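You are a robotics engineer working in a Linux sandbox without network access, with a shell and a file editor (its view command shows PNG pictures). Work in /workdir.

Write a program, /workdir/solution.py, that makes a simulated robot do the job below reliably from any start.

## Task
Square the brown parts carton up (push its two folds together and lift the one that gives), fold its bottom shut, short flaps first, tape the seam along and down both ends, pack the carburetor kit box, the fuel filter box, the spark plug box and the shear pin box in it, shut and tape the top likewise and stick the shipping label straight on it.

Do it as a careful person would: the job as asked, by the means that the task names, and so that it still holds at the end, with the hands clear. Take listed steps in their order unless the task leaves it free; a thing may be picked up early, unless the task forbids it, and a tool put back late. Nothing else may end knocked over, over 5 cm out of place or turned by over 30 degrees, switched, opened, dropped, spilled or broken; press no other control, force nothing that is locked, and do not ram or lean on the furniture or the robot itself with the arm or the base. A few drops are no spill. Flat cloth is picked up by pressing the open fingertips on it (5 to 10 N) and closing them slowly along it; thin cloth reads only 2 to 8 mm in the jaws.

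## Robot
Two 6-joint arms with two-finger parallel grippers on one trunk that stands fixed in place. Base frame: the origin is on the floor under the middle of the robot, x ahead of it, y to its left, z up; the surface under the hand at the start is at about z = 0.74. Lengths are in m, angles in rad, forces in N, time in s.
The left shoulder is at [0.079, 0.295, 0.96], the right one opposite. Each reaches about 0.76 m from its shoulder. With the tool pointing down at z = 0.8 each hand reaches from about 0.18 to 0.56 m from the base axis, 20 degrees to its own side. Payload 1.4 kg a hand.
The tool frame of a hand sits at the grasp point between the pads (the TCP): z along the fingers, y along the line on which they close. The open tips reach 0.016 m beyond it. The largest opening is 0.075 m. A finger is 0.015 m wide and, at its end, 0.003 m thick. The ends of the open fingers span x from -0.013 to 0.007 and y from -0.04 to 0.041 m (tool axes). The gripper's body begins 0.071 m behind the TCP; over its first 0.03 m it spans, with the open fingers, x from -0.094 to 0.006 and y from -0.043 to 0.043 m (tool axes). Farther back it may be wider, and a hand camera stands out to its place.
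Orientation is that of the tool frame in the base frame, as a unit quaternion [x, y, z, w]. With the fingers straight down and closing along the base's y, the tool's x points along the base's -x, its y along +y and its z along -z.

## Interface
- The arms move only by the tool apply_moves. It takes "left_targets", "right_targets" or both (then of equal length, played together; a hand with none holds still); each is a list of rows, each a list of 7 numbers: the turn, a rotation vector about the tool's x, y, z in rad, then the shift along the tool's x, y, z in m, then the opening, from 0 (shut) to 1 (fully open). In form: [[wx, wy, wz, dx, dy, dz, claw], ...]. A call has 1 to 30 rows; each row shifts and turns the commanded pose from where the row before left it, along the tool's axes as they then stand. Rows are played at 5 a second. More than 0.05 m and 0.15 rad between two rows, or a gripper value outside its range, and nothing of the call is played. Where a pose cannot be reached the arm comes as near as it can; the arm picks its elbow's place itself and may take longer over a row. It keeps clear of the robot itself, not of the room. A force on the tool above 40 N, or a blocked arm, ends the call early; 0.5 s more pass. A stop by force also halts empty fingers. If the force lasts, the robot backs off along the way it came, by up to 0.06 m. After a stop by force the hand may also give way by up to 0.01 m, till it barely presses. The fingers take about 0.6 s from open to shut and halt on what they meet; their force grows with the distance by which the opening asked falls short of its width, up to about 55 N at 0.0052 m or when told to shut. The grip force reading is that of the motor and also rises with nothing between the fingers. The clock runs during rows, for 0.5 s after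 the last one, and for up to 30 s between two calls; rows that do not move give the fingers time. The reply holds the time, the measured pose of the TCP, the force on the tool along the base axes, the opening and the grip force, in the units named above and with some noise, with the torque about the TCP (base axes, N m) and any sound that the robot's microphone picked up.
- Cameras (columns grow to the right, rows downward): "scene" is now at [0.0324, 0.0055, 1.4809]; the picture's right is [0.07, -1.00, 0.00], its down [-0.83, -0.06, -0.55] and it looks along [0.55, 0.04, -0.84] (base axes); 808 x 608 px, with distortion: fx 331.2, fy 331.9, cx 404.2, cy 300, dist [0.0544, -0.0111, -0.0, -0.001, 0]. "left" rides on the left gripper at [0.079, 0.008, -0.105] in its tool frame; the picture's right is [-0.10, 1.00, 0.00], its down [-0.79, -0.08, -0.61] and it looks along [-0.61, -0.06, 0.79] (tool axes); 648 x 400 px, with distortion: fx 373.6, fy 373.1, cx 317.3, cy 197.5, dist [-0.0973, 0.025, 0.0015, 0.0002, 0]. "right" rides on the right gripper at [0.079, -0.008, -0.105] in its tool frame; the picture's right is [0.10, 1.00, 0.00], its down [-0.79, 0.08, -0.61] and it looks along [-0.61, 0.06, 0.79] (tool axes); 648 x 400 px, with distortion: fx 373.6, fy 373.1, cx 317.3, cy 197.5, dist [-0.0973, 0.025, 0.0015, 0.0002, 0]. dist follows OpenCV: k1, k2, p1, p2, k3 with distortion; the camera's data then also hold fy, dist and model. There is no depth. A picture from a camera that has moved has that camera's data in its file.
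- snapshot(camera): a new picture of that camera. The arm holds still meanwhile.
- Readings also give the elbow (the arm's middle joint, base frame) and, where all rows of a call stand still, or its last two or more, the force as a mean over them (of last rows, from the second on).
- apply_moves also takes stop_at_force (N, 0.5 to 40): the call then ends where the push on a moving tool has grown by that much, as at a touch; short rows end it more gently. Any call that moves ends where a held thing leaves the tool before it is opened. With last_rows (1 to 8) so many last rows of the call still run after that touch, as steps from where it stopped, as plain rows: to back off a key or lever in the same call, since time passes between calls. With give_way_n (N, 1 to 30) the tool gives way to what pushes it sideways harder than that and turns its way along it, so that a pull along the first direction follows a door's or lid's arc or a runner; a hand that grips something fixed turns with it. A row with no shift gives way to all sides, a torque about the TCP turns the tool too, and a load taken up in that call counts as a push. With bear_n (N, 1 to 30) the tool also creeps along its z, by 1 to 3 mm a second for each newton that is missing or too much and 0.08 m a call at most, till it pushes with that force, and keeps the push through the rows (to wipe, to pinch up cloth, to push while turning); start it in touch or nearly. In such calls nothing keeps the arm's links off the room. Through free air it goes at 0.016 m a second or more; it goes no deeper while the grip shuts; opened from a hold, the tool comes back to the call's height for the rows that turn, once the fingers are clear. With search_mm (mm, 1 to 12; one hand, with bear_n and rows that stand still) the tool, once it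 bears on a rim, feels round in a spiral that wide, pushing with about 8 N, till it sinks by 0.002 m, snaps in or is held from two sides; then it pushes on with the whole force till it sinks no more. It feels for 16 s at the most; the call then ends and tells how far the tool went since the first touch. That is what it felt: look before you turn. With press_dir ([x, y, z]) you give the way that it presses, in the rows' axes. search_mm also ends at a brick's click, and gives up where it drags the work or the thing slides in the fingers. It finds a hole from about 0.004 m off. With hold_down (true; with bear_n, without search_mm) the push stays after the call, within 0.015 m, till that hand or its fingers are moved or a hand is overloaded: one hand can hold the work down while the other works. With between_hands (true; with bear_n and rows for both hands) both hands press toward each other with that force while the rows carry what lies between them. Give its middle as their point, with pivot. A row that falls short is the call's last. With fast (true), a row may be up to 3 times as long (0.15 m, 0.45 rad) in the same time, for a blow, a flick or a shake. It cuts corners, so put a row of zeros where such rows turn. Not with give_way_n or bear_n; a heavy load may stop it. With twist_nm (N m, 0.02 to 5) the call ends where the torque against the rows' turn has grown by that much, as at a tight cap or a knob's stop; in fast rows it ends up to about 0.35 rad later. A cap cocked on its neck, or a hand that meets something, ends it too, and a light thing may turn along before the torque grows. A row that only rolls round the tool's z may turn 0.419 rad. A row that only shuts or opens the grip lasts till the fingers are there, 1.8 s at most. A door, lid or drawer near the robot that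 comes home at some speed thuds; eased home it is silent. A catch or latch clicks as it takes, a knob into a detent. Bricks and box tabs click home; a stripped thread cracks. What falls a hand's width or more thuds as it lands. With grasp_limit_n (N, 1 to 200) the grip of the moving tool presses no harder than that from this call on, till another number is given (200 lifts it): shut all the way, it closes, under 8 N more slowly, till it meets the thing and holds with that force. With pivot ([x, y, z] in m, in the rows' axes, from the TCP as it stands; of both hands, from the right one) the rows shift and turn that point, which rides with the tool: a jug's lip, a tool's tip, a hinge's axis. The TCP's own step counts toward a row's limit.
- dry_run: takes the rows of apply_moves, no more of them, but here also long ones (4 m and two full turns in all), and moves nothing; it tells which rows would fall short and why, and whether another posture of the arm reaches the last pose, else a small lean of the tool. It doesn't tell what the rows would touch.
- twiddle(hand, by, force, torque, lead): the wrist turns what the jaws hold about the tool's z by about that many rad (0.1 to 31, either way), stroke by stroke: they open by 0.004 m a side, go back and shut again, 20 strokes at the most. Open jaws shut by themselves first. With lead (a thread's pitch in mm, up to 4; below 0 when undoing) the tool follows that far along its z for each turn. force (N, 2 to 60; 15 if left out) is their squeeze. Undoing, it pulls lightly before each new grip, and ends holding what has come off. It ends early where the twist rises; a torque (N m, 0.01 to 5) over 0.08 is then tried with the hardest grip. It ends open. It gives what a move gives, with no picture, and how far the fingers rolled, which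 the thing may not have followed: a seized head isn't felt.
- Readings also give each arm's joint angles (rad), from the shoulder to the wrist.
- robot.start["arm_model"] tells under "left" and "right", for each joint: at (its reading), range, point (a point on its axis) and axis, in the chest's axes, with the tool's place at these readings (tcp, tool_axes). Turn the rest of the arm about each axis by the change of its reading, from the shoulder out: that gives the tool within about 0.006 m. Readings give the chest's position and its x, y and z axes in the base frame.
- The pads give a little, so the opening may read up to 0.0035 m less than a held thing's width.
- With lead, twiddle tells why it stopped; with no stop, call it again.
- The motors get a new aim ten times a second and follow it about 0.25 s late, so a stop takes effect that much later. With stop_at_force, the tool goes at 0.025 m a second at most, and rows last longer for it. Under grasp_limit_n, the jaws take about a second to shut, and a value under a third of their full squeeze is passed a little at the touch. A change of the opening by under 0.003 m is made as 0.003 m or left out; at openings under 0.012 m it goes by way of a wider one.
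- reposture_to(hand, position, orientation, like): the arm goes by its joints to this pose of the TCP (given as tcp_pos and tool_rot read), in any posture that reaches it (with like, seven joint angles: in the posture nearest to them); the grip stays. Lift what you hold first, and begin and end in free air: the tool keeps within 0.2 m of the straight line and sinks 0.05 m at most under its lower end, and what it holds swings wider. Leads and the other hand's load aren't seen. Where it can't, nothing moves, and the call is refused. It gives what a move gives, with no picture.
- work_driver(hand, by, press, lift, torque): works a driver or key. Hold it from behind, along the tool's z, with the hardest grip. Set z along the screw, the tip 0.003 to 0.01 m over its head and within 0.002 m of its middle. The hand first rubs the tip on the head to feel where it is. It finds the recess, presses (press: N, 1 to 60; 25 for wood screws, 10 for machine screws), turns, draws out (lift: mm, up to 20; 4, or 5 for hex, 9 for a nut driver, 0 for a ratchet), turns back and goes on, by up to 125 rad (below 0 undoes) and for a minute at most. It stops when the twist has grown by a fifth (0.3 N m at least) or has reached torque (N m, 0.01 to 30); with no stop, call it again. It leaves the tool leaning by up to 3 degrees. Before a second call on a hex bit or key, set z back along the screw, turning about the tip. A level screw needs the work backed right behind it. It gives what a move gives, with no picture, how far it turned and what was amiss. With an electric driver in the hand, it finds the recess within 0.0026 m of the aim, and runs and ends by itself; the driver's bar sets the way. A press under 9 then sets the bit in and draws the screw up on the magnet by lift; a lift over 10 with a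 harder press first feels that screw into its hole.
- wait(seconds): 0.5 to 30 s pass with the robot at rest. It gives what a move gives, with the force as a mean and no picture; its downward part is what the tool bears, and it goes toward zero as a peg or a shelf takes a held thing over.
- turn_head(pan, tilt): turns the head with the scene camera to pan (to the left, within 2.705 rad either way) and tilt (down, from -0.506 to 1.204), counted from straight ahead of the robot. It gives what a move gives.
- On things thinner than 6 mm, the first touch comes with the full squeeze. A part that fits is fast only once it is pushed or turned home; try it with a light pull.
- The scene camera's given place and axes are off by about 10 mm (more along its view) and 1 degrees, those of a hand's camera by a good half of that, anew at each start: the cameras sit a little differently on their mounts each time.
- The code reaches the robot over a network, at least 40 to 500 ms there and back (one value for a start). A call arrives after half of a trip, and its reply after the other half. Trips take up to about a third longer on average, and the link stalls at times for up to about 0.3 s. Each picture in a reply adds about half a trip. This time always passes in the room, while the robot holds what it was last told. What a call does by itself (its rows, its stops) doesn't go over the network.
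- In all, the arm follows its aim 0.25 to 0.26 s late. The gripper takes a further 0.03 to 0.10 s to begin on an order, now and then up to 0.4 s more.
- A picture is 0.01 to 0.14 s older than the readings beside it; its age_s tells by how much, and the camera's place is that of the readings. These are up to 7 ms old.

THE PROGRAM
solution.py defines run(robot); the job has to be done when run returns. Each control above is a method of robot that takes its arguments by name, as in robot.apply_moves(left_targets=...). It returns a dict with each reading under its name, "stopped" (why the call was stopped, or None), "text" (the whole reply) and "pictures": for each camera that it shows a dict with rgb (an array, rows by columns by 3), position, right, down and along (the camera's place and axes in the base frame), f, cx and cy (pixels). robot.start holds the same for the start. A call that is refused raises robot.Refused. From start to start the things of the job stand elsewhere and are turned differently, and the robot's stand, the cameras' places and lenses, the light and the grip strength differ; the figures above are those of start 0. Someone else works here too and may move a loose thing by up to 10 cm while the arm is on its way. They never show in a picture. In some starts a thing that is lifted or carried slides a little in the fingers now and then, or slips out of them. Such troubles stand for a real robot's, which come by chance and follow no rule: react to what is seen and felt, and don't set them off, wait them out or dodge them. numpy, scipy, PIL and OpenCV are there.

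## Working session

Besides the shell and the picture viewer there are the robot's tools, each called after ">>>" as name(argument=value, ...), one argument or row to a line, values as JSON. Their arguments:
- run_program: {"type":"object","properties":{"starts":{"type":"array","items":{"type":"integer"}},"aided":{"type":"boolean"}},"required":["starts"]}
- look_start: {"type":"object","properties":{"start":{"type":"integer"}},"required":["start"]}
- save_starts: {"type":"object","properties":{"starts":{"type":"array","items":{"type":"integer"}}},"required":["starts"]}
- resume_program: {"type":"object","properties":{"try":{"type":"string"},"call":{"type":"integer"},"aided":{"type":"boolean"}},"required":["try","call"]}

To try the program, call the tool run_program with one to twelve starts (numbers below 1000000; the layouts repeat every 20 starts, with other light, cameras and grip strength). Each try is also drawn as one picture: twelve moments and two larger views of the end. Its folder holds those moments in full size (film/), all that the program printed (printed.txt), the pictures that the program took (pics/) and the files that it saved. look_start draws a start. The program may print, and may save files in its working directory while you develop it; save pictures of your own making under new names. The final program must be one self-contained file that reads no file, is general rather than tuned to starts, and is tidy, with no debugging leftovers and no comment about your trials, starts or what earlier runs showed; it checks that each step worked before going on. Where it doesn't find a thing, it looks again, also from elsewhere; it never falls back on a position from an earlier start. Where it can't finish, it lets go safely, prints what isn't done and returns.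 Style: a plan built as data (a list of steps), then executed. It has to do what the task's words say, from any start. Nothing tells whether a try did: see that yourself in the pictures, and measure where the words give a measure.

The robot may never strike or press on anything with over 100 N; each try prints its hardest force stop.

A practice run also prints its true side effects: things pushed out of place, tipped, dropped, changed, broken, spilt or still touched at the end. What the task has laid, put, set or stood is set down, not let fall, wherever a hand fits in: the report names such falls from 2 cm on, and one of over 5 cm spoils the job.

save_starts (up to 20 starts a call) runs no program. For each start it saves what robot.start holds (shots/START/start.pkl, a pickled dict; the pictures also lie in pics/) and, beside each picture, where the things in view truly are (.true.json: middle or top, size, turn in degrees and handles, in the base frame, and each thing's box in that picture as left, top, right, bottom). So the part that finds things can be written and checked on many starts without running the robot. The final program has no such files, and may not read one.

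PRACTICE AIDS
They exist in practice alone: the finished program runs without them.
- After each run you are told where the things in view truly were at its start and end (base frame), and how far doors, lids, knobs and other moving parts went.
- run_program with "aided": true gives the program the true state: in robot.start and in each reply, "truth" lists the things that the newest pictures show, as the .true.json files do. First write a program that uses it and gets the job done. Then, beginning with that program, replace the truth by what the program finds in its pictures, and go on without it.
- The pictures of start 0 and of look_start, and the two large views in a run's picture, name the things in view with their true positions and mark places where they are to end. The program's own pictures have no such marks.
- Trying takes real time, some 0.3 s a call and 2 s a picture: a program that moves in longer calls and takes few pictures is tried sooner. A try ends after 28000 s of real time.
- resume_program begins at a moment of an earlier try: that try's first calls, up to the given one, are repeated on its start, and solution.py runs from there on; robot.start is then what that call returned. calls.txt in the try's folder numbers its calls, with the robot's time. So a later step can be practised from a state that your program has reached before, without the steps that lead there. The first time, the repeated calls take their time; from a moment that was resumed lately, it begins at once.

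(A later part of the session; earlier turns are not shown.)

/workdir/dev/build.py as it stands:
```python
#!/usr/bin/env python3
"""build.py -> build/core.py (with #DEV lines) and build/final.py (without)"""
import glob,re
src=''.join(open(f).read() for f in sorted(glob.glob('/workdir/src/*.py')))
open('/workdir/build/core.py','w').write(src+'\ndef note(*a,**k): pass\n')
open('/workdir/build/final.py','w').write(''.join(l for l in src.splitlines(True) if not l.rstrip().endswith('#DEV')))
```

```bash
cd /workdir; python3 dev/build.py; wc build/final.py; diff build/final.py keep/final_115.py && echo same
```

```text
  2781  15732 130737 build/final.py
same
```

```bash
cd /workdir; sed -n 1245,1275p runs/115_start110/log.txt | cut -c1-230; echo; sed -n 1218,1245p runs/115_start112/log.txt | cut -c1-230
```

```text
    GAP r gun-3
    miss [1,-1,2]
#812 R 504,-401,813 e4,1,3 o34   | C[450,42,795]y10t90 bbf90 btf90 ltf90
    GAP r gun1
    miss [-3,1,-3]
#813 R 509,-398,811 e3,1,2 o34   | C[450,42,795]y10t90 bbf90 btf90 ltf90
    GAP r gun-0
    miss [-1,0,-1]
#814 R 514,-398,812 e4,1,3 o34   | C[450,42,795]y10t90 bbf90 btf90 ltf90
    GAP r gun2
    miss [-1,1,-1]
#815 R 517,-395,811 e3,2,2 o34   | C[450,42,795]y10t90 bbf90 btf90 ltf90
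    GAP r gun3
    miss [0,-2,0]
#816 look right | C[450,42,795]y10t90 bbf90 btf90 ltf90
#817 R 530,-396,837 e15,2,27 o0 stopped in row 2 (right hand): the force on the tool passed its limit at 40 N (the reading  | C[450,42,795]y10t90 bbf90 btf90 ltf90 rtf90
#818 look right | C[450,42,795]y10t90 bbf90 btf90 ltf90 rtf90
#819 R 521,-395,896 e-5,1,-11 o0   | C[450,42,795]y10t90 bbf90 btf90
#820 look right | C[450,42,795]y10t90 bbf90 btf90
    left behind 73 (true [25,-444,9] -2 55 )
#821 R 523,-395,951 e-1,1,-6 o0   | C[450,42,795]y10t90 btf90
#822 wait   | C[450,42,795]y10t90 btf90
== 32 lay the label on the carton (call 822, t 1399)
#823 look scene | C[450,42,795]y10t90 btf90
#824 R 405,62,972 e-2,-3,1 o0   | C[450,42,795]y10t90 bbf90 btf90 fbf90 ftf90 ltf90 lw88 rbf90 rtf90
#825 reposture_to   | C[450,42,795]y10t90 bbf90 btf90 fbf90 ftf90 ltf90 lw88 rbf90 rtf90
#826 R 409,66,920 e2,1,4 o0   | C[450,42,795]y10t90 bbf90 btf90 fbf90 ftf90 ltf90 lw88 rbf90 rtf90
#827 wait   | C[450,42,795]y10t90 bbf90 btf90 fbf90 ftf90 ltf90 lw88 rbf90 rtf90
#828 look scene | C[450,42,795]y10t90 bbf90 btf90 fbf90 ftf90 ltf90 lw88 rbf90 rtf90
    held [0.2,13.9] [12,2] 85 86 (true [13,30,52] 0 23 )
#829 R 405,68,918 e1,0,2 o0   | C[450,42,795]y10t90 bbf90 btf90 fbf90 ftf90 ltf90 lw88 rbf90 rtf90

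    label first 0 -22m 140m
#790 R 317,-343,820 e-1,3,2 o35   | C[446,39,795]y9t90 bbf90 btf90 ftf90 ltf90 lw88 rtf90
    miss [2,-3,-3]
#791 R 321,-344,807 e-7,4,-1 o35   | C[446,39,795]y9t90 bbf90 btf90 fbf90 ftf90 ltf90 lw88 rtf90
    miss [7,-2,2]
#792 R 333,-347,806 e-8,2,-3 o35   | C[446,39,795]y9t90 bbf90 btf90 fbf90 ftf90 ltf90 lw88 rtf90
    miss [4,0,3]
#793 R 346,-346,812 e-4,3,1 o35   | C[446,39,795]y9t90 bbf90 btf90 ftf90 ltf90 lw88 rbf90 rtf90
    miss [-2,-1,-3]
#794 R 346,-347,809 e-8,2,-1 o35   | C[446,39,795]y9t90 bbf90 btf90 ftf90 ltf90 lw88 rbf90 rtf90
    miss [3,0,0]
#795 R 351,-346,809 e-7,3,0 o35   | C[446,39,795]y9t90 bbf90 btf90 ftf90 ltf90 lw88 rbf90 rtf90
    miss [1,0,0]
#796 look right | C[446,39,795]y9t90 bbf90 btf90 ftf90 ltf90 lw88 rbf90 rtf90
#797 R 363,-349,835 e3,1,23 o0 stopped in row 3 (right hand): the force on the tool passed its limit at 56 N (the reading  | C[446,39,795]y9t90 bbf90 btf90 ftf90 ltf90 lw88 rbf90 rtf90
#798 look right | C[446,39,795]y9t90 bbf90 btf90 ftf90 ltf90 lw88 rbf90 rtf90
#799 R 361,-345,898 e-1,1,-8 o0   | C[446,39,795]y9t90 bbf90 btf90 ftf90 ltf90 lw88 rtf90
#800 look right | C[446,39,795]y9t90 bbf90 btf90 ftf90 ltf90 lw88 rtf90
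    left behind 0 (true [-124,-374,10] -8 58 )
#801 R 362,-346,955 e2,1,-2 o0   | C[446,39,795]y9t90 bbf90 btf90 ltf90 lw88 rtf90
#802 wait   | C[446,39,795]y9t90 bbf90 btf90 ltf90 lw88 rtf90
== 32 lay the label on the carton (call 802, t 1266)
#803 look scene | C[446,39,795]y9t90 bbf90 btf90 ltf90 lw88 rtf90
#804 R 402,68,971 e-1,-1,1 o0   | C[446,39,795]y9t90 bbf90 btf90 fbf90 ftf90 ltf90 lw88 rbf90 rtf90
#805 reposture_to   | C[446,39,795]y9t90 bbf90 btf90 fbf90 ftf90 ltf90 lw88 rbf90 rtf90
#806 R 403,71,920 e0,1,4 o0   | C[446,39,795]y9t90 bbf90 btf90 fbf90 ftf90 ltf90 lw88 rbf90 rtf90
#807 wait   | C[446,39,795]y9t90 bbf90 btf90 fbf90 ftf90 ltf90 lw88 rbf90 rtf90
#808 look scene | C[446,39,795]y9t90 bbf90 btf90 fbf90 ftf90 ltf90 lw88 rbf90 rtf90
```

```bash
cd /workdir; cat src/72_label.py
```

```text
# ---------------------------------------------------------------------------------------------
# The label
# ---------------------------------------------------------------------------------------------

LABEL_ASIDE = .031      # the label goes on the left half of the top, as the leaflet shows


@dataclass
class LabelGrip:
    """A pinch on the label's end: the hand's bearing against the label, and the fingertips' place."""
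    skew: float
    depth: float = .014
    aside: float = 0.
    droop: float = 14.

    def goal(self, place, bearing, pitch, gap=0.):
        """The label's pinched end, pitched down, has its centre line at this place."""
        axes = spin(Z, bearing) @ spin(Y, pitch)
        return Goal(place + axes[:, 1] * self.aside, axes @ tool(self.skew, 90, -90), gap / WIDEST)

    def shape(self, tip, turn):
        """The strips of the label, as it hangs from the fingers."""
        axes = turn @ tool(self.skew, 90, -90).T
        free, side = Label.LENGTH - self.depth, axes[:, 1] * Label.WIDTH / 2
        steps = [-self.depth * X, *(spin(Y, share * self.droop) @ X * free / 3 for share in (.6, 1, 1.15))]
        line = tip - axes[:, 1] * self.aside + np.r_[[steps[0], NOTHING], np.cumsum(steps[1:], 0)] @ axes.T
        return [np.array([a - side, a + side, b + side, b - side]) for a, b in zip(line, line[1:])]


def at_label(label, grip, tilt, along, up, gap=0.):
    """The hand with its fingertips so far in from the label's free edge, and so far above it."""
    tip = label.place + level(label.bearing) * (along - Label.LENGTH / 2) + Z * up
    return grip.goal(tip, label.bearing, 90 - tilt, gap)


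def label_approach(job):
    """The bearing against the label and the tilt with which the right hand reaches its end best."""
    blocks = [block.grown(-.008) for block in job.blocks(job.label)[:-1]]

    def merit(way):
        skew, tilt = way
        ease = min(job.body.right.comfort(at_label(job.label, LabelGrip(skew), tilt, along, up, .034), blocks)
                   for along, up in ((.02, 0), (-.01, 0), (.026, .1)))
        return min(ease, .2) - .003 * abs(skew) - .002 * abs(tilt - 50)

    return max(product((0, -10, -20, 10, 20), (32, 40, 50, 60, 70)), key=merit)


def pinch_label(job, skew, tilt):
    """Pinch the label's overhanging end by its faces; off its middle, if the robot's body is in the way."""
    body, label, right = job.body, job.label, job.body.right

    def hand(aside, along, up):
        return at_label(label, LabelGrip(skew, aside=aside), tilt, along, up, .034)

    def ease(goal):
        return min(.14, right.comfort(goal))

    def merit(way):
        return min(ease(hand(*way, up)) for up in (.04, .01)) - abs(way[0])

    job.travel(right, max((hand(-.02, *spot) for spot in ((-.03, .043), (-.015, .06), (-.005, .075))), key=ease))
    body.wait(.5)
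    seen = replace(label)
    fit = seen.refine(body.look(right), by_size=True)
    note('label', skew, tilt, seen.place - label.place, seen.bearing - label.bearing, round(fit.quality * 100))  #DEV
    if fit.quality < .8 or size(seen.place - label.place) > .035:
        raise Trouble('the label is not where it was')
    label.place = seen.place
    aside, first = max(product((0, .01, .02), (-.022, -.012, -.004, .003)), key=merit)
    note('label first', aside, first, merit((aside, first)))  #DEV
    if first > -.02:
        body.go(right, hand(aside, first, .07))
    inward = [along for along in (-.012, -.004, .003, .008, .012) if along > first]
    body.creep(right, hand(aside, first, .01), *[hand(aside, along, .002) for along in inward])
    body.look(right)  #DEV
    job.label_grip = LabelGrip(skew, aside=aside)
    try:
        body.set_grip(right, 0, grasp_limit_n=200)
    except Trouble:
        if right.opening > .004:        # else the label has only jerked the hand as it turned into the fingers' plane
            raise
    body.look(right)  #DEV


def take_label(job):
    """Peel the label off its feeder, unless it has left it already."""
    body, label, right = job.body, job.label, job.body.right
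    if label.laid or (job.label_grip and replace(label).refine(body.look()).quality < .85):
        return
    job.find(label)
    skew, tilt = label_approach(job)
    pinch_label(job, skew, tilt)
    lifted = partial(at_label, label, job.label_grip)
    body.go(right, *[lifted(tilt, *spot) for spot in ((.017, .02), (.018, .035), (.022, .06), (.022, .1))], step=.008)
    left_behind = replace(label, height=label.place[2]).refine(body.look(right))
    note('left behind', round(left_behind.quality * 100), DEV.label(job) if job.carton else '')  #DEV
    if left_behind.quality > .88:
        job.label_grip = None
        raise Trouble('the label is still on its feeder')
    body.go(right, right.ease(lifted(65, .02, .15)))


def return_label(job):
    """Lay a label that could not be stuck on back on its feeder."""
    body, right = job.body, job.body.right
    down = at_label(job.label, job.label_grip, label_approach(job)[1], .012, .003)
    job.travel(right, down.shifted(Z * .1))
    body.go(right, down, step=.008)
    body.release(right, .3)
    job.label_grip = None
    body.go(right, down.shifted(-down.turn[:, 2] * .045, grip=.3), step=.008)


def see_label_grip(job, glare):
    """How the label truly sits in the fingers. The pixels in `glare` are white without it."""
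    right, view = job.body.right, job.body.look()
    fit = Fit(view, Label.evidence(view), lambda values: LabelGrip(*values).shape(right.point(), right.turn()),
              [np.add(astuple(job.label_grip), (turn, 0, 0, 0)) for turn in (-12, 0, 12)],
              (4, .004, .004, 4), hidden(view) | glare)
    grip = LabelGrip(*fit.values)
    note('held', fit.values[[0, 3]], fit.values[1:3], round(fit.quality * 100), round(fit.seen * 100), DEV.label(job))  #DEV
    if fit.quality < .6 or not -.005 < grip.depth < .045 or abs(grip.aside) > .036:
        raise Trouble('the label is not in the fingers')
    job.label_grip = grip


def lay_label(job):
    """Lay the label's free end on the carton, pin it there, and draw the fingers from the other end."""
    body, carton = job.body, job.carton
    left, right = body.arms
    if job.label.laid:
        return

    def held(up, pitch, gap=0., back=0.):
        free = Label.LENGTH - job.label_grip.depth
        along = Label.LENGTH / 2 - math.sqrt(free ** 2 - min(up, .045) ** 2) - back
        return job.label_grip.goal(carton.point(along, LABEL_ASIDE, up - .003), carton.bearing, pitch, gap)

    glare = binary_dilation(Label.evidence(body.look()) > -.3, iterations=2)
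    job.travel(right, held(.12, 15))
    body.reset_aim(right)
    for _ in range(2):
        body.go(right, held(.065, 8))
        body.wait(.5)
        see_label_grip(job, glare)
    trim = body.creep(right, *[held(up, pitch) for up, pitch in ((.058, 12), (.05, 18), (.035, 24))])
    body.go(right, *[held(up, 24).shifted(at_height(trim, 0)) for up in (.025, .015, .007)], step=.006)
    body.look()  #DEV
    pin = Goal(carton.point(.035, LABEL_ASIDE, -.003), tool(carton.bearing - 80, 38), .35)
    job.travel(left, pin.shifted(Z * .05))
    body.go(left, pin.shifted(Z * .01), replace(pin, push=-6 * Z), step=.01)
    out = [held(up, 24, .01, back) for up, back in ((.011, 0), (.011, 0), (.011, 0), (.012, .01), (.015, .025), (.02, .04))]
    away = held(.06, 30, .01, .04).shifted(-carton.across * .06)
    job.label_grip, job.label.laid = None, True
    body.go(right, *out, step=.006)
    body.look(right)  #DEV
    body.go(right, away)
    body.go(left, pin, pin.shifted(Z * .04))
    job.park(right)
    note('laid', DEV.label(job))  #DEV


def press_label(job):
    """Press the label on, strip by strip, and check that it lies straight on the top."""
    body, carton, left = job.body, job.carton, job.body.left
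    spots = [Goal(carton.point(along, LABEL_ASIDE, -.003), tool(carton.bearing - 10, 30), grip)
             for grip, way in ((.75, 1), (.25, -1)) for along in np.linspace(.046, -.046, 6) * way]
    job.travel(left, spots[0].shifted(Z * .04))
    for spot in spots:
        body.go(left, spot.shifted(Z * .012), spot, *[replace(spot, push=-7 * Z)] * 3, spot, spot.shifted(Z * .015),
                step=.015)
    body.go(left, spots[-1].shifted(Z * .05))
    job.park()
    stuck = Label(carton.point(0, LABEL_ASIDE, 0), carton.bearing, carton.point(0, 0, -.003)[2])
    job.see_carton(blocks=[stuck.block().grown(.005)])
    fit = stuck.refine(job.view)
    along, across, _ = np.abs((stuck.place - carton.place) @ spin(Z, carton.bearing))
    note('stuck', float(along), float(across), float(stuck.bearing - carton.bearing), round(fit.quality * 100), DEV.label(job))  #DEV
    if fit.quality < .7 or along > .045 or across > .043 or abs(stuck.bearing - carton.bearing) > 8:
        raise Trouble('the label does not lie straight on the top')
```

```bash
cd /workdir; grep -H "passed its limit" runs/1[01]*/log.txt runs/09*/log.txt | sed -E 's/\(the reading.*//' | cut -c1-190 | tail -40; echo; grep -h -A8 "^== 31" runs/115_start11{0,2}/log.txt | cut -c1-160; grep -h "    label " runs/115_*/log.txt
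```

```text
runs/111_start66/log.txt:#1111 R 188,-448,836 e-2,-2,21 o0 stopped in row 1 (right hand): the force on the tool passed its limit at 47 N 
runs/112_start90/log.txt:#804 R 540,-395,836 e17,-1,25 o0 stopped in row 3 (right hand): the force on the tool passed its limit at 40 N 
runs/115_start110/log.txt:#817 R 530,-396,837 e15,2,27 o0 stopped in row 2 (right hand): the force on the tool passed its limit at 40 N 
runs/115_start112/log.txt:#797 R 363,-349,835 e3,1,23 o0 stopped in row 3 (right hand): the force on the tool passed its limit at 56 N 
runs/096_start8/log.txt:#918 R 563,-290,820 e13,1,16 o0 stopped in row 4 (right hand): the force on the tool passed its limit at 40 N 
runs/096_start8/log.txt:  print: Trying to take the label: a move ended early (stopped in row 4 (right hand): the force on the tool passed its limit at 4
runs/096_start8/log.txt:TROUBLE 28 Trouble('a move ended early (stopped in row 4 (right hand): the force on the tool passed its limit at 40 N 
runs/097_start10/log.txt:#783 R 538,-393,834 e15,-1,24 o0 stopped in row 3 (right hand): the force on the tool passed its limit at 40 N 
runs/097_start10/log.txt:  print: Trying to take the label: a move ended early (stopped in row 3 (right hand): the force on the tool passed its limit at 4
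runs/097_start10/log.txt:TROUBLE 31 Trouble('a move ended early (stopped in row 3 (right hand): the force on the tool passed its limit at 40 N 

== 31 take the label (call 805, t 1378)
#806 look scene | C[433,117,795]y10t90
    find shipping label ([552,-385,815] 9.1 95 100)
#807 R 500,-413,894 e6,0,4 o34   | C[450,42,795]y10t90 btf90
#808 wait   | C[450,42,795]y10t90 btf90
#809 look right | C[450,42,795]y10t90 btf90
    label 0 32 [10,-5,-7] 796m 100
    label first 0 -22m 140m
#810 R 487,-399,820 e4,3,2 o34   | C[450,42,795]y10t90 bbf90 btf90 ltf90 lw88
--
== 31 take the label (call 785, t 1246)
#786 look scene | C[431,114,795]y9t90
    find shipping label ([390,-343,815] -416m 93 100)
#787 R 298,-360,859 e-4,3,1 o35   | C[446,39,795]y9t90 bbf90 btf90 ltf90 lw88
#788 wait   | C[446,39,795]y9t90 bbf90 btf90 ltf90 lw88
#789 look right | C[446,39,795]y9t90 bbf90 btf90 ltf90 lw88
    label 0 32 [7,-4,-8] -141m 100
    label first 0 -22m 140m
#790 R 317,-343,820 e-1,3,2 o35   | C[446,39,795]y9t90 bbf90 btf90 ftf90 ltf90 lw88 rtf90
    label 0 50 [5,0,-6] -545m 100
    label first 0 -22m 140m
    label -20 32 [-10,-5,-14] -416m 97
    label first 10m -4m 130m
    label 0 32 [10,-5,-7] 796m 100
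    label first 0 -22m 140m
    label 0 32 [7,-4,-8] -141m 100
    label first 0 -22m 140m
    label 0 50 [6,-4,-5] -110m 99
    label first 0 -22m 140m
    label 0 50 [5,-4,-9] -285m 99
    label first 0 -22m 140m
    label 0 50 [-1,6,-6] -939m 99
    label first 0 -22m 140m
    label 0 50 [-3,4,-7] -1.8 100
    label first 0 -22m 140m
    label 0 50 [7,-2,-5] -144m 99
    label first 0 -22m 140m
    label 0 50 [12,-2,-7] 199m 100
    label first 0 -22m 140m
    label 0 50 [5,-1,-7] -1.1 100
    label first 0 -22m 140m
    label 0 32 [6,-4,-5] -404m 100
    label first 0 -22m 140m
```

```bash
cd /workdir; sed -n 1,400p src/40_body.py
```

```text
# ---------------------------------------------------------------------------------------------
# Moving and looking
# ---------------------------------------------------------------------------------------------

class Body:
    """The robot, commanded in true places."""

    def __init__(self, robot):
        self.robot = robot
        self.left, self.right = self.arms = Arm('left', 1), Arm('right', -1)
        self.errors = {side: Calibration.USUAL[part] for side, part in Calibration.PART.items()}
        self.casts = {side: np.ones(3) for side in self.errors}
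        self.sounds = []
        for arm in self.arms:
            arm.read(robot.start)
            arm.relax(robot.start)

    def call(self, name, **arguments):
        try:
            reply = getattr(self.robot, name)(**arguments)
        except self.robot.Refused as refusal:
            raise Trouble(f'the robot refused a move ({refusal})') from refusal
        if 'left_tcp_pos' in reply:
            for arm in self.arms:
                arm.read(reply)
        self.sounds += re.findall('rip|snap', ' '.join(re.findall('heard.*', reply['text'])))
        return reply

    def other(self, arm):
        return self.right if arm is self.left else self.left

    def wait(self, seconds):
        self.call('wait', seconds=seconds)

    def calibrate(self, errors):
        self.errors = errors
        for arm in self.arms:
            arm.offset, arm.flex = errors[arm.side][6:12], errors[arm.side][12:18]

    def look(self, arm=None):
        """A picture from the head, or from a hand."""
        camera = arm.name if arm else 'scene'
        view = View(self.call('snapshot', camera=camera)['pictures'][camera], arm)
        view.place, view.axes = view.pose(self.errors[view.side])
        view.cast = self.casts[view.side]
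        view.robot = np.concatenate([arm_balls(each.side, each.joints(), each.opening)[:FINGER_BALLS if each is arm else None]
                                     for each in self.arms])
        return view

    def play(self, tracks, **options):
        """Send {arm: [(TCP, axes, grip), ...]} as rows."""
        count = max(map(len, tracks.values()))
        tracks = {arm: [(*arm.aim, arm.grip), *track, *track[-1:] * (count - len(track))] for arm, track in tracks.items()}
        for start in range(0, count, 30):
            parts = {arm: track[start:start + 31] for arm, track in tracks.items()}
            reply = self.call('apply_moves', **options, **{arm.name + '_targets': as_rows(part) for arm, part in parts.items()})
            shortfalls = re.findall(r'(left|right) hand out of reach.*row (\d+).*short by ([\d.]+) m', reply['text'])
            for arm, part in parts.items():
                row = min((int(row) for _, row, _ in shortfalls), default=len(part) - 1)
                (old_point, old_turn, _), (point, turn, arm.grip) = part[row - 1:row + 1]
                short = sum(float(short) for name, _, short in shortfalls if name == arm.name)
                share = max(0, 1 - short / max(1e-6, size(point - old_point)))
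                arm.aim = old_point + (point - old_point) * share, blend(old_turn, turn, share)
                if reply['stopped']:
                    arm.relax(reply)
                if reply['stopped'] or shortfalls:
                    arm.aim_known = False
            if reply['stopped']:
                raise Trouble(f'a move ended early ({reply["stopped"]})')
            if shortfalls and any(size(track[-1][0] - arm.aim[0]) > .015 for arm, track in tracks.items()):
                raise Trouble(f'the {shortfalls[0][0]} hand falls short of its goal')
            if shortfalls:
                break

    def reset_aim(self, arm):
        """In free air, give a hand its commanded pose anew, as it is only roughly known after a stop."""
        if not arm.aim_known:
            self.call('reposture_to', hand=arm.name, position=arm.aim[0].tolist(),
                      orientation=Rotation.from_matrix(arm.aim[1]).as_quat().tolist(),
                      like=np.insert(arm.aim_joints(), 2, 0).tolist())
            arm.aim_known = True

    def move(self, goals, step=.03, swing=.12, **options):
        """Take the hands along straight lines through {arm: [goal, ...]}, in step with each other."""
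        tracks = {arm: [(*arm.aim, arm.grip)] for arm in goals}
        for k in range(max(map(len, goals.values()))):
            ends, rows = {}, 1
            for arm, track in tracks.items():
                goal = goals[arm][min(k, len(goals[arm]) - 1)]
                point, turn = chain(arm.side, arm.command(goal))[:2]
                ends[arm] = point, turn, track[-1][2] if goal.grip is None else goal.grip
                rows = max(rows, math.ceil(size(point - track[-1][0]) / step),
                           math.ceil(size(to_rotvec(track[-1][1].T @ turn)) / swing))
            for arm, (point, turn, grip) in ends.items():
                old_point, old_turn, _ = tracks[arm][-1]
                tracks[arm] += [(old_point + (point - old_point) * share, blend(old_turn, turn, share), grip)
                                for share in np.arange(1, rows + 1) / rows]
        self.play({arm: track[1:] for arm, track in tracks.items()}, **options)

    def go(self, arm, *goals, **options):
        self.move({arm: list(goals)}, **options)

    def set_grip(self, arm, grip, **options):
        self.play({arm: [(*arm.aim, grip)] * 3}, **options)

    def release(self, arm, grip):
        arm.load = arm.put_back = None
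        self.set_grip(arm, grip)

    def travel(self, arm, goal, blocks=(), step=.04):
        """Take a hand through free air to a goal, by its joints and clear of everything."""
        end = arm.command(arm.ease(goal))
        grip = arm.grip if goal.grip is None else goal.grip
        route = find_route(arm, arm.aim_joints(), end, self.other(arm).balls(), blocks)
        track = []
        for a, b in zip(route, route[1:]):
            for rows in range(1, 200):
                poses = [chain(arm.side, q)[:2] for q in np.linspace(a, b, rows + 1)]
                if all(size(p[0] - q[0]) < step and np.trace(p[1].T @ q[1]) > 1 + 2 * math.cos(3.5 * step)
                       for p, q in zip(poses, poses[1:])):
                    break
            track += [(*pose, grip) for pose in poses[1:]]
        self.play({arm: track})

    def creep(self, arm, *goals):
        """Go from goal to goal and make up for the joints' friction; returns what that adds."""
        trim = NOTHING
        for goal in goals:
            self.go(arm, goal.shifted(trim), step=.01)
            miss = goal.place - arm.point(goal.at)
            trim = (trim + .5 * miss).clip(-.012, .012)
            note('miss', miss)  #DEV
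        return trim


def as_rows(track):
    return [[*map(float, to_rotvec(old_turn.T @ turn)), *map(float, (point - old_point) @ old_turn), float(grip)]
            for (old_point, old_turn, _), (point, turn, grip) in zip(track, track[1:])]


def clearance(balls, other, blocks):
    """How far an arm is from the table, the robot, the other arm and the blocks."""
    return min((balls[:, 2] - balls[:, 3]).min() - TABLE, body_gap(balls) + .015, ball_gap(balls, other) - .015,
               *(block.gap(balls) for block in blocks), 1)


def find_route(arm, start, end, other, blocks):
    """Joints to ask for, from start to end, so that the arm keeps clear, or as clear as at the two ends."""
    def room(q):
        return clearance(arm.balls(2 * q - arm.asked(q)), other, blocks)

    ends = [(q, room(q)) for q in (start, end)]

    def shortfall(route):
        worst = 0
        for a, b in zip(route, route[1:]):
            for q in np.linspace(a, b, 3 + int(np.abs(b - a).max() / .08))[1:]:
                needed = min(.03, *(gap + .08 * max(0, np.abs(q - near).max() - .1) - .003 for near, gap in ends))
                worst = max(worst, needed - room(q))
                if worst > best[0]:
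                    return worst
        return worst

    def lifted(q, rise):
        point, turn = chain(arm.side, q)[:2]
        return np.clip(solve_joints(arm.side, point + Z * rise, turn), LOW + SPARE, HIGH - SPARE)

    routes = [[start, end]]
    for rise in (.05, .1, .16, .23):
        routes += [[start, lifted((start + end) / 2, rise), end], [start, lifted(start, rise), end],
                   [start, lifted(end, rise), end], [start, lifted(start, rise), lifted(end, rise), end]]
    chance = np.random.default_rng(0)
    for _ in range(60):
        via = np.clip(lifted((start + end) / 2, .12) + chance.normal(0, .35, 6), LOW + SPARE, HIGH - SPARE)
        routes.append([start, lifted(start, .07), via, lifted(end, .07), end])
    best = (.02, None)
    for route in routes:
        best = min(best, (shortfall(route), route), key=lambda pair: pair[0])
        if best[0] <= 0:
            break
    if best[1] is None:
        raise Trouble(f'the {arm.name} hand finds no free way')
    return best[1]
```

```bash
cd /workdir; cat dev/harness.py | head -150; ls runs/115_start112 | tail -30 | tr '\n' ' '; cat dev/stub.py
```

```text
"""dev runner: logs every call, saves views with truth, checkpoints before each step"""
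import sys,os,pickle,time,traceback,glob,shutil
import numpy as np, cv2
np.set_printoptions(precision=3,suppress=True,linewidth=200)
sys.path.insert(0,'/workdir/build')
import core as C
I=lambda v:','.join(str(int(round(x))) for x in v)
class S: grain=0; n=0; truth={}; fresh={}; f=None; job=None; step=''; raw=[]; t=0
def log(*a): print(*a,file=S.f,flush=True)
def fmt(x):
    if isinstance(x,(tuple,list)): return '('+' '.join(map(fmt,x))+')'
    if isinstance(x,np.ndarray): return '['+(I(x.ravel()*1e3) if abs(x).max()<1.3 else ','.join(f'{v:.1f}' for v in x.ravel()))+']'
    if isinstance(x,float): return f'{x*1e3:.0f}m' if abs(x)<1 else f'{x:.1f}'
    return str(x)
def note(*a): log('    '+' '.join(map(fmt,a)))
def cstr(T):
    out=[]
    for n,t in T.items():
        if n=='carton':
            c=np.array(t['centre'])
            if 'carton back wall' in T: c=(c+T['carton back wall']['centre'])/2
            out.append(f"C[{I(c*1e3)}]y{t['yaw']:.0f}t{t['tilt']}")
        elif 'now' in t and abs(t['now'])>1.5 and 'back wall' not in n and 'right wall' not in n: out.append(f"{''.join(w[0] for w in n.split()[1:])}{t['now']:.0f}")
    return ' '.join(sorted(out))
def take(r):
    if r.get('truth') is not None:
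        S.fresh={t['name'].replace('brown parts ',''):t for t in r['truth']}; S.truth.update(S.fresh)
    S.t=r.get('t',S.t)
def true_carton(c,T=None):
    T=T or S.truth; f=np.array(T['carton']['centre']); m=(f+T['carton back wall']['centre'])/2
    c.place=C.at_height(m,.74)
    if c.quarters!=1: c.bearing=float(C.nearest(T['carton']['yaw'],-25,180))
    c.shear=T['carton left wall']['now']-90
    names=['right bottom','left bottom','front bottom','back bottom'] if c.quarters==0 else ['left top','right top','front top','back top']
    c.flaps=np.array([T[f'carton {n} flap']['now'] for n in names],float)
    return c
S.true_carton=true_carton
def carton_error(c):
    try: t=true_carton(C.replace(c)); return 'err',(c.place-t.place)[:2],round(c.bearing-t.bearing),'true',I(t.flaps)
    except Exception: return '?'
S.carton_error=carton_error
def gun_pose(arm,hold):
    t=S.fresh.get('red tape gun')
    if not t: return None
    h=np.array(t['handles'][0]); d=np.array(t['centre'])-h; G=arm.turn()@hold.turn.T
    w=C.unit(G[:,2]-C.unit(d)*(G[:,2]@C.unit(d))); Gt=C.frame(w,d)@C.frame(C.Z,C.vec(.0937,.0177,0)).T
    return h+Gt@C.Gun.ROLLER,G
def gun_error(arm,hold):
    p=gun_pose(arm,hold); return p and (p[0]-arm.point(hold.own(C.Gun.ROLLER)))@p[1]
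def true_roller(run):
    p=gun_pose(run.body.right,run.grip); c=true_carton(C.replace(run.carton))
    return p and (p[0]-c.point(0,0,0))@C.spin(C.Z,c.bearing)
S.gun_error,S.true_roller=gun_error,true_roller
def box_error(b):
    t=S.truth[b.name]; return (b.place-t['centre'])[:2],round(C.nearest(b.bearing-t['yaw'],0,180))
def box_in_hand(a,b):
    t=S.truth[b.name]; return (np.array(t['centre'])-a.point())@a.turn(),'tilt',t.get('tilt'),'z',t['centre'][2],'' if b.name in S.fresh else 'stale'
def packed(job):
    c=true_carton(C.replace(job.carton)); out=[]
    for b in job.boxes:
        t=S.truth[b.name]
        if b.packed: out.append(f"{b.name[:2]} {I((np.array(t['centre'])-c.place)@C.spin(C.Z,c.bearing)*1e3-C.Z*(7.4+500*b.measures[2]))} y{C.nearest(t['yaw']-c.bearing,0,180):.0f} t{t.get('tilt')}"+('' if b.name in S.fresh else '?'))
    return '; '.join(out)
S.box_error,S.box_in_hand,S.packed=box_error,box_in_hand,packed
def label(job):
    t=S.truth['shipping label']; c=true_carton(C.replace(job.carton))
    return 'true',(np.array(t['centre'])-c.point(0,0,0))@C.spin(C.Z,c.bearing),round(C.nearest(t['yaw']+90-c.bearing,0,180)),t.get('tilt'),'' if 'shipping label' in S.fresh else 'stale'
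S.label=label
def auto(robot):
    """the checkpoint that a resumed run starts from"""
    r=robot.start; start=os.getcwd().rsplit('_',1)[1]; best=None
    if 't' in r and r['t']<.01: return None
    for f in glob.glob(f'/workdir/runs/*_{start}/marks.txt'):
        for l in open(f):
            ck,*v=l.split(); v=np.array(v,float); d=abs(v[0]-r['t'])*.002+np.abs(v[1:]-np.r_[r['left_tcp_pos'],r['right_tcp_pos']]).sum()
            if best is None or d<=best[0]: best=d,os.path.dirname(f)+'/'+ck
    return best[1]
def gaps(body,a):
    j=S.job; b=a.balls(); out=[]
    if j is None or any(x.place is None for x in (j.label,j.gun,*j.boxes)): return
    things={'leaflet':j.leaflet}
    if 'label' not in S.step or 'turn' in S.step: things.update(feeder=j.label.feeder(),label=j.label.block())
    if 'gun' not in S.step and 'tape' not in S.step: things['gun']=j.gun.block()
    if 'box' not in S.step: things.update({x.name[:4]:x.block() for x in j.boxes if not x.packed})
    g={n:x.gap(b) for n,x in things.items() if x is not None}
    g['body']=C.body_gap(C.arm_balls(a.side,C.solve_joints(a.side,*a.aim),a.opening))+.004; g['LR']=C.ball_gap(b,body.other(a).balls())
    out=[f'{n}{v*1e3:.0f}' for n,v in g.items() if v<.008]
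    if out: log('    GAP',a.name[0],*out)
def patch():
    call,look=C.Body.call,C.Body.look
    def mycall(s,name,**kw):
        S.n+=1; r=call(s,name,**kw); take(r)
        if name=='snapshot':
            if S.grain:
                p=r['pictures'][kw['camera']]; g=np.random.default_rng(S.n); n=cv2.GaussianBlur(g.normal(size=p['rgb'].shape).astype(np.float32),(0,0),.6)
                p['rgb']=np.clip(p['rgb']*.8+n/n.std()*S.grain+g.normal(size=n.shape[:2]+(1,)),0,255).round().astype(np.uint8)
            return r
        arms=[a for a in s.arms if a.name+'_targets' in kw]
        std=('t:','left_','right_','chest','head pan','left joints allow','right joints allow','stops so far','stopped in')
        extra=' / '.join(l for l in r['text'].split('\n') if not l.startswith(std))
        def aim(a):
            p,R=a.aim
            for row in kw[a.name+'_targets']: p,R=p+R@row[3:6],R@C.from_rotvec(row[:3])
            return p,R
        old={a:a.aim for a in arms}
        for a in arms: a.aim=aim(a)
        log(f'#{S.n}',*([name] if not arms else []),*[f"{a.name[0].upper()} {I(a.point()*1e3)} e{I((np.array(r[a.name+'_tcp_pos'])-a.aim[0])*1e3)} o{a.opening*1e3:.0f}" for a in arms],(r['stopped'] or '')[:90],extra[:160],'|',cstr(S.fresh))
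        for a in arms: gaps(s,a)
        for a in arms: a.aim=old[a]
        return r
    def mylook(s,arm=None,*a,**k):
        v=look(s,arm,*a,**k); name=arm.name if arm else 'scene'; log(f'#{S.n} look {name} |',cstr(S.fresh))
        v.n=S.n; d=dict(v.__dict__); d['rgb']=cv2.imencode('.png',v.rgb)[1]
        pickle.dump(dict(view=d,truth=dict(S.fresh),all=dict(S.truth),step=S.step,errors=s.errors),open(f'v{S.n:03d}_{name}.pkl','wb'))
        return v
    C.Body.call,C.Body.look,C.note=mycall,mylook,note; C.DEV=S
def load_view(f):
    d=pickle.load(open(f,'rb')); v=C.View.__new__(C.View); v.cast=np.ones(3); v.__dict__.update(d['view']); v.hsv=None; v.rgb=cv2.imdecode(v.rgb,1); v.truth=d['truth']; v.all=d['all']; v.step=d['step']; v.errors=d['errors']; return v
def trouble(e):
    log('TROUBLE',S.k,repr(e)[:230]); log('  @',' < '.join(f'{f.name}:{f.lineno}' for f in traceback.extract_tb(e.__traceback__)[::-1][:5]))
    try: S.job.body.look()
    except Exception: pass
    if S.strict: raise RuntimeError('stop at trouble')
S.trouble=trouble
def run(robot,resume=None,stop=None,plan=None,after=None,strict=False,first=None):
    """resume: checkpoint file; stop: index of the first step that is not run"""
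    C.print=lambda *a:log('  print:',' '.join(a)[:120])
    S.f=open('log.txt','a'); patch(); take(robot.start); k=0; S.strict=strict
    if plan: C.PLAN=plan
    shutil.copy('/workdir/build/core.py','core_used.py')
    resume=resume or auto(robot)
    if resume:
        job,k,S.n,T=pickle.load(open(resume,'rb')); S.truth={**T,**S.truth}; job.body.robot=robot
        for n,x in vars(C.Job(job.body)).items(): vars(job).setdefault(n,x)
        for a in job.body.arms:
            for n,x in vars(C.Arm(a.name,a.side)).items(): vars(a).setdefault(n,x)
            if isinstance(a.load,np.ndarray): a.load=C.TAPING_GRIP.load()
        if not hasattr(job.body,'casts'):
            import glob,os
            vs=[load_view(f) for f in sorted(glob.glob(os.path.dirname(resume)+'/v*.pkl'))[:20]]; job.body.casts={s:C.colour_cast([v for v in vs if v.side==s]) if any(v.side==s for v in vs) else np.ones(3) for s in (0,1,-1)}
        old=[a.point() for a in job.body.arms]
        if 'left_tcp_pos' in robot.start:
            for a in job.body.arms: a.read(robot.start)
        log('resumed',resume,S.n,[I((a.point()-p)*1e3) for a,p in zip(job.body.arms,old)],'|',cstr(S.fresh))
    else: job=C.Job(C.Body(robot))
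    if first is not None: k=first
    S.job=job; t0=time.time(); end='done'; troubles=C.Counter(); fresh=True
    while True:
        if not fresh: r=job.body.call('wait',seconds=.5); print(f'ck{k:02d}_{S.n}.pkl',r['t'],*r['left_tcp_pos'],*r['right_tcp_pos'],file=open('marks.txt','a'))
        fresh=False; job.view=None; job.body.robot=None; pickle.dump((job,k,S.n,S.truth),open(f'ck{k:02d}_{S.n}.pkl','wb')); job.body.robot=robot
v677_right.pkl v681_right.pkl v683_right.pkl v693_scene.pkl v696_scene.pkl v712_scene.pkl v721_scene.pkl v740_scene.pkl v749_scene.pkl v751_scene.pkl v754_right.pkl v758_right.pkl v760_right.pkl v767_scene.pkl v769_scene.pkl v774_scene.pkl v778_scene.pkl v784_scene.pkl v786_scene.pkl v789_right.pkl v796_right.pkl v798_right.pkl v800_right.pkl v803_scene.pkl v808_scene.pkl v811_scene.pkl v816_scene.pkl v820_right.pkl v840_scene.pkl v842_scene.pkl import sys,os; sys.path.insert(0,'/workdir/dev'); import harness
def run(robot):
    harness.S.grain=1.1*(int(os.getcwd().rsplit('start',1)[1])>=112)
    harness.run(robot)
```

```bash
cd /workdir; for s in 110 112 113 114 116 117; do echo "-- $s"; grep -A16 "    label first" runs/115_start$s/log.txt | grep -v miss | grep -v GAP| cut -c1-60 | tail -7; done; grep -h "    held " runs/115_*/log.txt
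```

```text
-- 110
    label first 0 -22m 140m
#810 R 487,-399,820 e4,3,2 o34   | C[450,42,795]y10t90 bbf90
#811 R 492,-400,809 e0,2,0 o34   | C[450,42,795]y10t90 bbf90
#812 R 504,-401,813 e4,1,3 o34   | C[450,42,795]y10t90 bbf90
#813 R 509,-398,811 e3,1,2 o34   | C[450,42,795]y10t90 bbf90
#814 R 514,-398,812 e4,1,3 o34   | C[450,42,795]y10t90 bbf90
#815 R 517,-395,811 e3,2,2 o34   | C[450,42,795]y10t90 bbf90
-- 112
#793 R 346,-346,812 e-4,3,1 o35   | C[446,39,795]y9t90 bbf90
#794 R 346,-347,809 e-8,2,-1 o35   | C[446,39,795]y9t90 bbf9
#795 R 351,-346,809 e-7,3,0 o35   | C[446,39,795]y9t90 bbf90
#796 look right | C[446,39,795]y9t90 bbf90 btf90 ftf90 ltf90
#797 R 363,-349,835 e3,1,23 o0 stopped in row 3 (right hand)
#798 look right | C[446,39,795]y9t90 bbf90 btf90 ftf90 ltf90
#799 R 361,-345,898 e-1,1,-8 o0   | C[446,39,795]y9t90 bbf90
-- 113
#742 R 503,-245,815 e-1,-1,2 o34   | C[444,44,795]y8t90 bbf9
#743 R 509,-243,815 e1,0,3 o34   | C[444,44,795]y8t90 bbf90 
#744 R 511,-244,813 e-1,1,3 o34   | C[444,44,795]y8t90 bbf90
#745 look right | C[444,44,795]y8t90 bbf90 btf90 ltf90 lw88 
#746 R 520,-242,827 e8,2,16 o0   | C[444,44,795]y8t90 bbf90 
#747 look right | C[444,44,795]y8t90 bbf90 btf90 ltf90 lw88 
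#748 R 518,-246,905 e-3,-2,-6 o0   | C[444,44,795]y8t90 bbf9
-- 114
#802 R 462,-286,809 e1,-2,1 o34   | C[446,40,795]y9t90 bbf90
#803 R 466,-286,808 e1,-3,2 o34   | C[446,40,795]y9t90 bbf90
#804 R 472,-284,809 e2,-2,2 o34   | C[446,40,795]y9t90 bbf90
#805 look right | C[446,40,795]y9t90 bbf90 btf90 ltf90 lw87 
#806 R 481,-284,824 e11,-2,15 o0   | C[446,40,795]y9t90 bbf9
#807 look right | C[446,40,795]y9t90 bbf90 btf90 ltf90 lw87 
#808 R 479,-284,898 e0,-2,-6 o0   | C[446,40,795]y9t90 bbf90
-- 116
#789 R 434,-304,812 e-4,2,3 o35   | C[442,44,795]y11t90 bbf9
#790 R 438,-304,810 e-4,1,4 o35   | C[442,44,795]y11t90 bbf9
#791 R 444,-304,812 e-3,2,5 o35   | C[442,44,795]y11t90 bbf9
#792 look right | C[442,44,795]y11t90 bbf90 btf90 ltf90 lw88
#793 R 455,-302,826 e4,2,17 o0   | C[442,44,795]y11t90 bbf90
#794 look right | C[442,44,795]y11t90 bbf90 btf90 ltf90 lw88
#795 R 449,-303,904 e-4,0,-4 o0   | C[442,44,795]y11t90 bbf9
-- 117
#797 R 453,-220,814 e-3,1,0 o34   | C[448,78,795]y8t90 bbf90
#798 R 457,-222,811 e-4,1,-1 o34   | C[448,78,795]y8t90 bbf9
#799 R 462,-222,812 e-3,1,0 o34   | C[448,78,795]y8t90 bbf90
#800 look right | C[448,78,795]y8t90 bbf90 btf90 ltf90 lw88 
#801 R 471,-220,826 e5,3,12 o0   | C[448,78,795]y8t90 bbf90 
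#802 look right | C[448,78,795]y8t90 bbf90 btf90 ltf90 lw88 
#803 R 468,-222,902 e-4,1,-7 o0   | C[448,78,795]y8t90 bbf90
    held [0.9,11.5] [12,3] 100 83 (true [13,32,55] -1 23 )
    held [1.7,11.0] [11,3] 99 84 (true [12,32,55] -1 23 )
    held [-26.0,15.3] [20,-1] 101 75 (true [-3,47,53] 7 23 )
    held [-26.2,15.2] [21,-3] 102 73 (true [-2,35,48] 2 23 )
    held [0.2,13.9] [12,2] 85 86 (true [13,30,52] 0 23 )
    held [0.9,15.8] [12,1] 99 86 (true [11,32,49] 0 24 )
    held [-1.9,14.9] [12,2] 89 88 (true [8,31,55] 3 24 )
    held [-1.6,15.7] [12,3] 100 86 (true [5,30,55] 1 23 )
    held [1.6,11.3] [12,0] 99 88 (true [11,32,56] -2 24 )
    held [1.4,15.7] [12,0] 101 88 (true [7,29,51] -1 23 )
    held [-1.4,15.3] [11,1] 102 86 (true [13,31,54] 2 23 )
    held [-1.1,14.4] [10,0] 90 88 (true [8,28,52] 1 24 )
    held [0.2,15.2] [8,6] 101 90 (true [9,23,54] 0 24 )
    held [0.0,15.3] [7,6] 101 91 (true [0,28,55] 0 24 )
    held [-1.9,15.3] [12,8] 92 88 (true [10,28,53] 1 24 )
    held [-1.3,15.3] [11,7] 99 87 (true [7,31,48] -1 24 )
    held [0.2,12.5] [12,1] 93 86 (true [8,33,50] 1 24 )
    held [0.2,15.0] [11,1] 83 86 (true [5,33,49] 1 24 )
    held [0.2,15.1] [14,0] 100 86 (true [6,32,52] 0 23 )
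    held [0.2,15.6] [14,-1] 100 86 (true [5,31,50] 0 24 )
    held [-0.3,15.9] [8,3] 100 89 (true [11,29,52] 1 24 )
    held [-0.2,15.9] [8,3] 100 89 (true [4,31,51] 1 25 )
    held [-1.5,15.8] [12,0] 101 85 (true [7,34,51] 3 24 )
    held [-1.7,15.6] [12,0] 101 86 (true [3,31,51] 2 24 )
```

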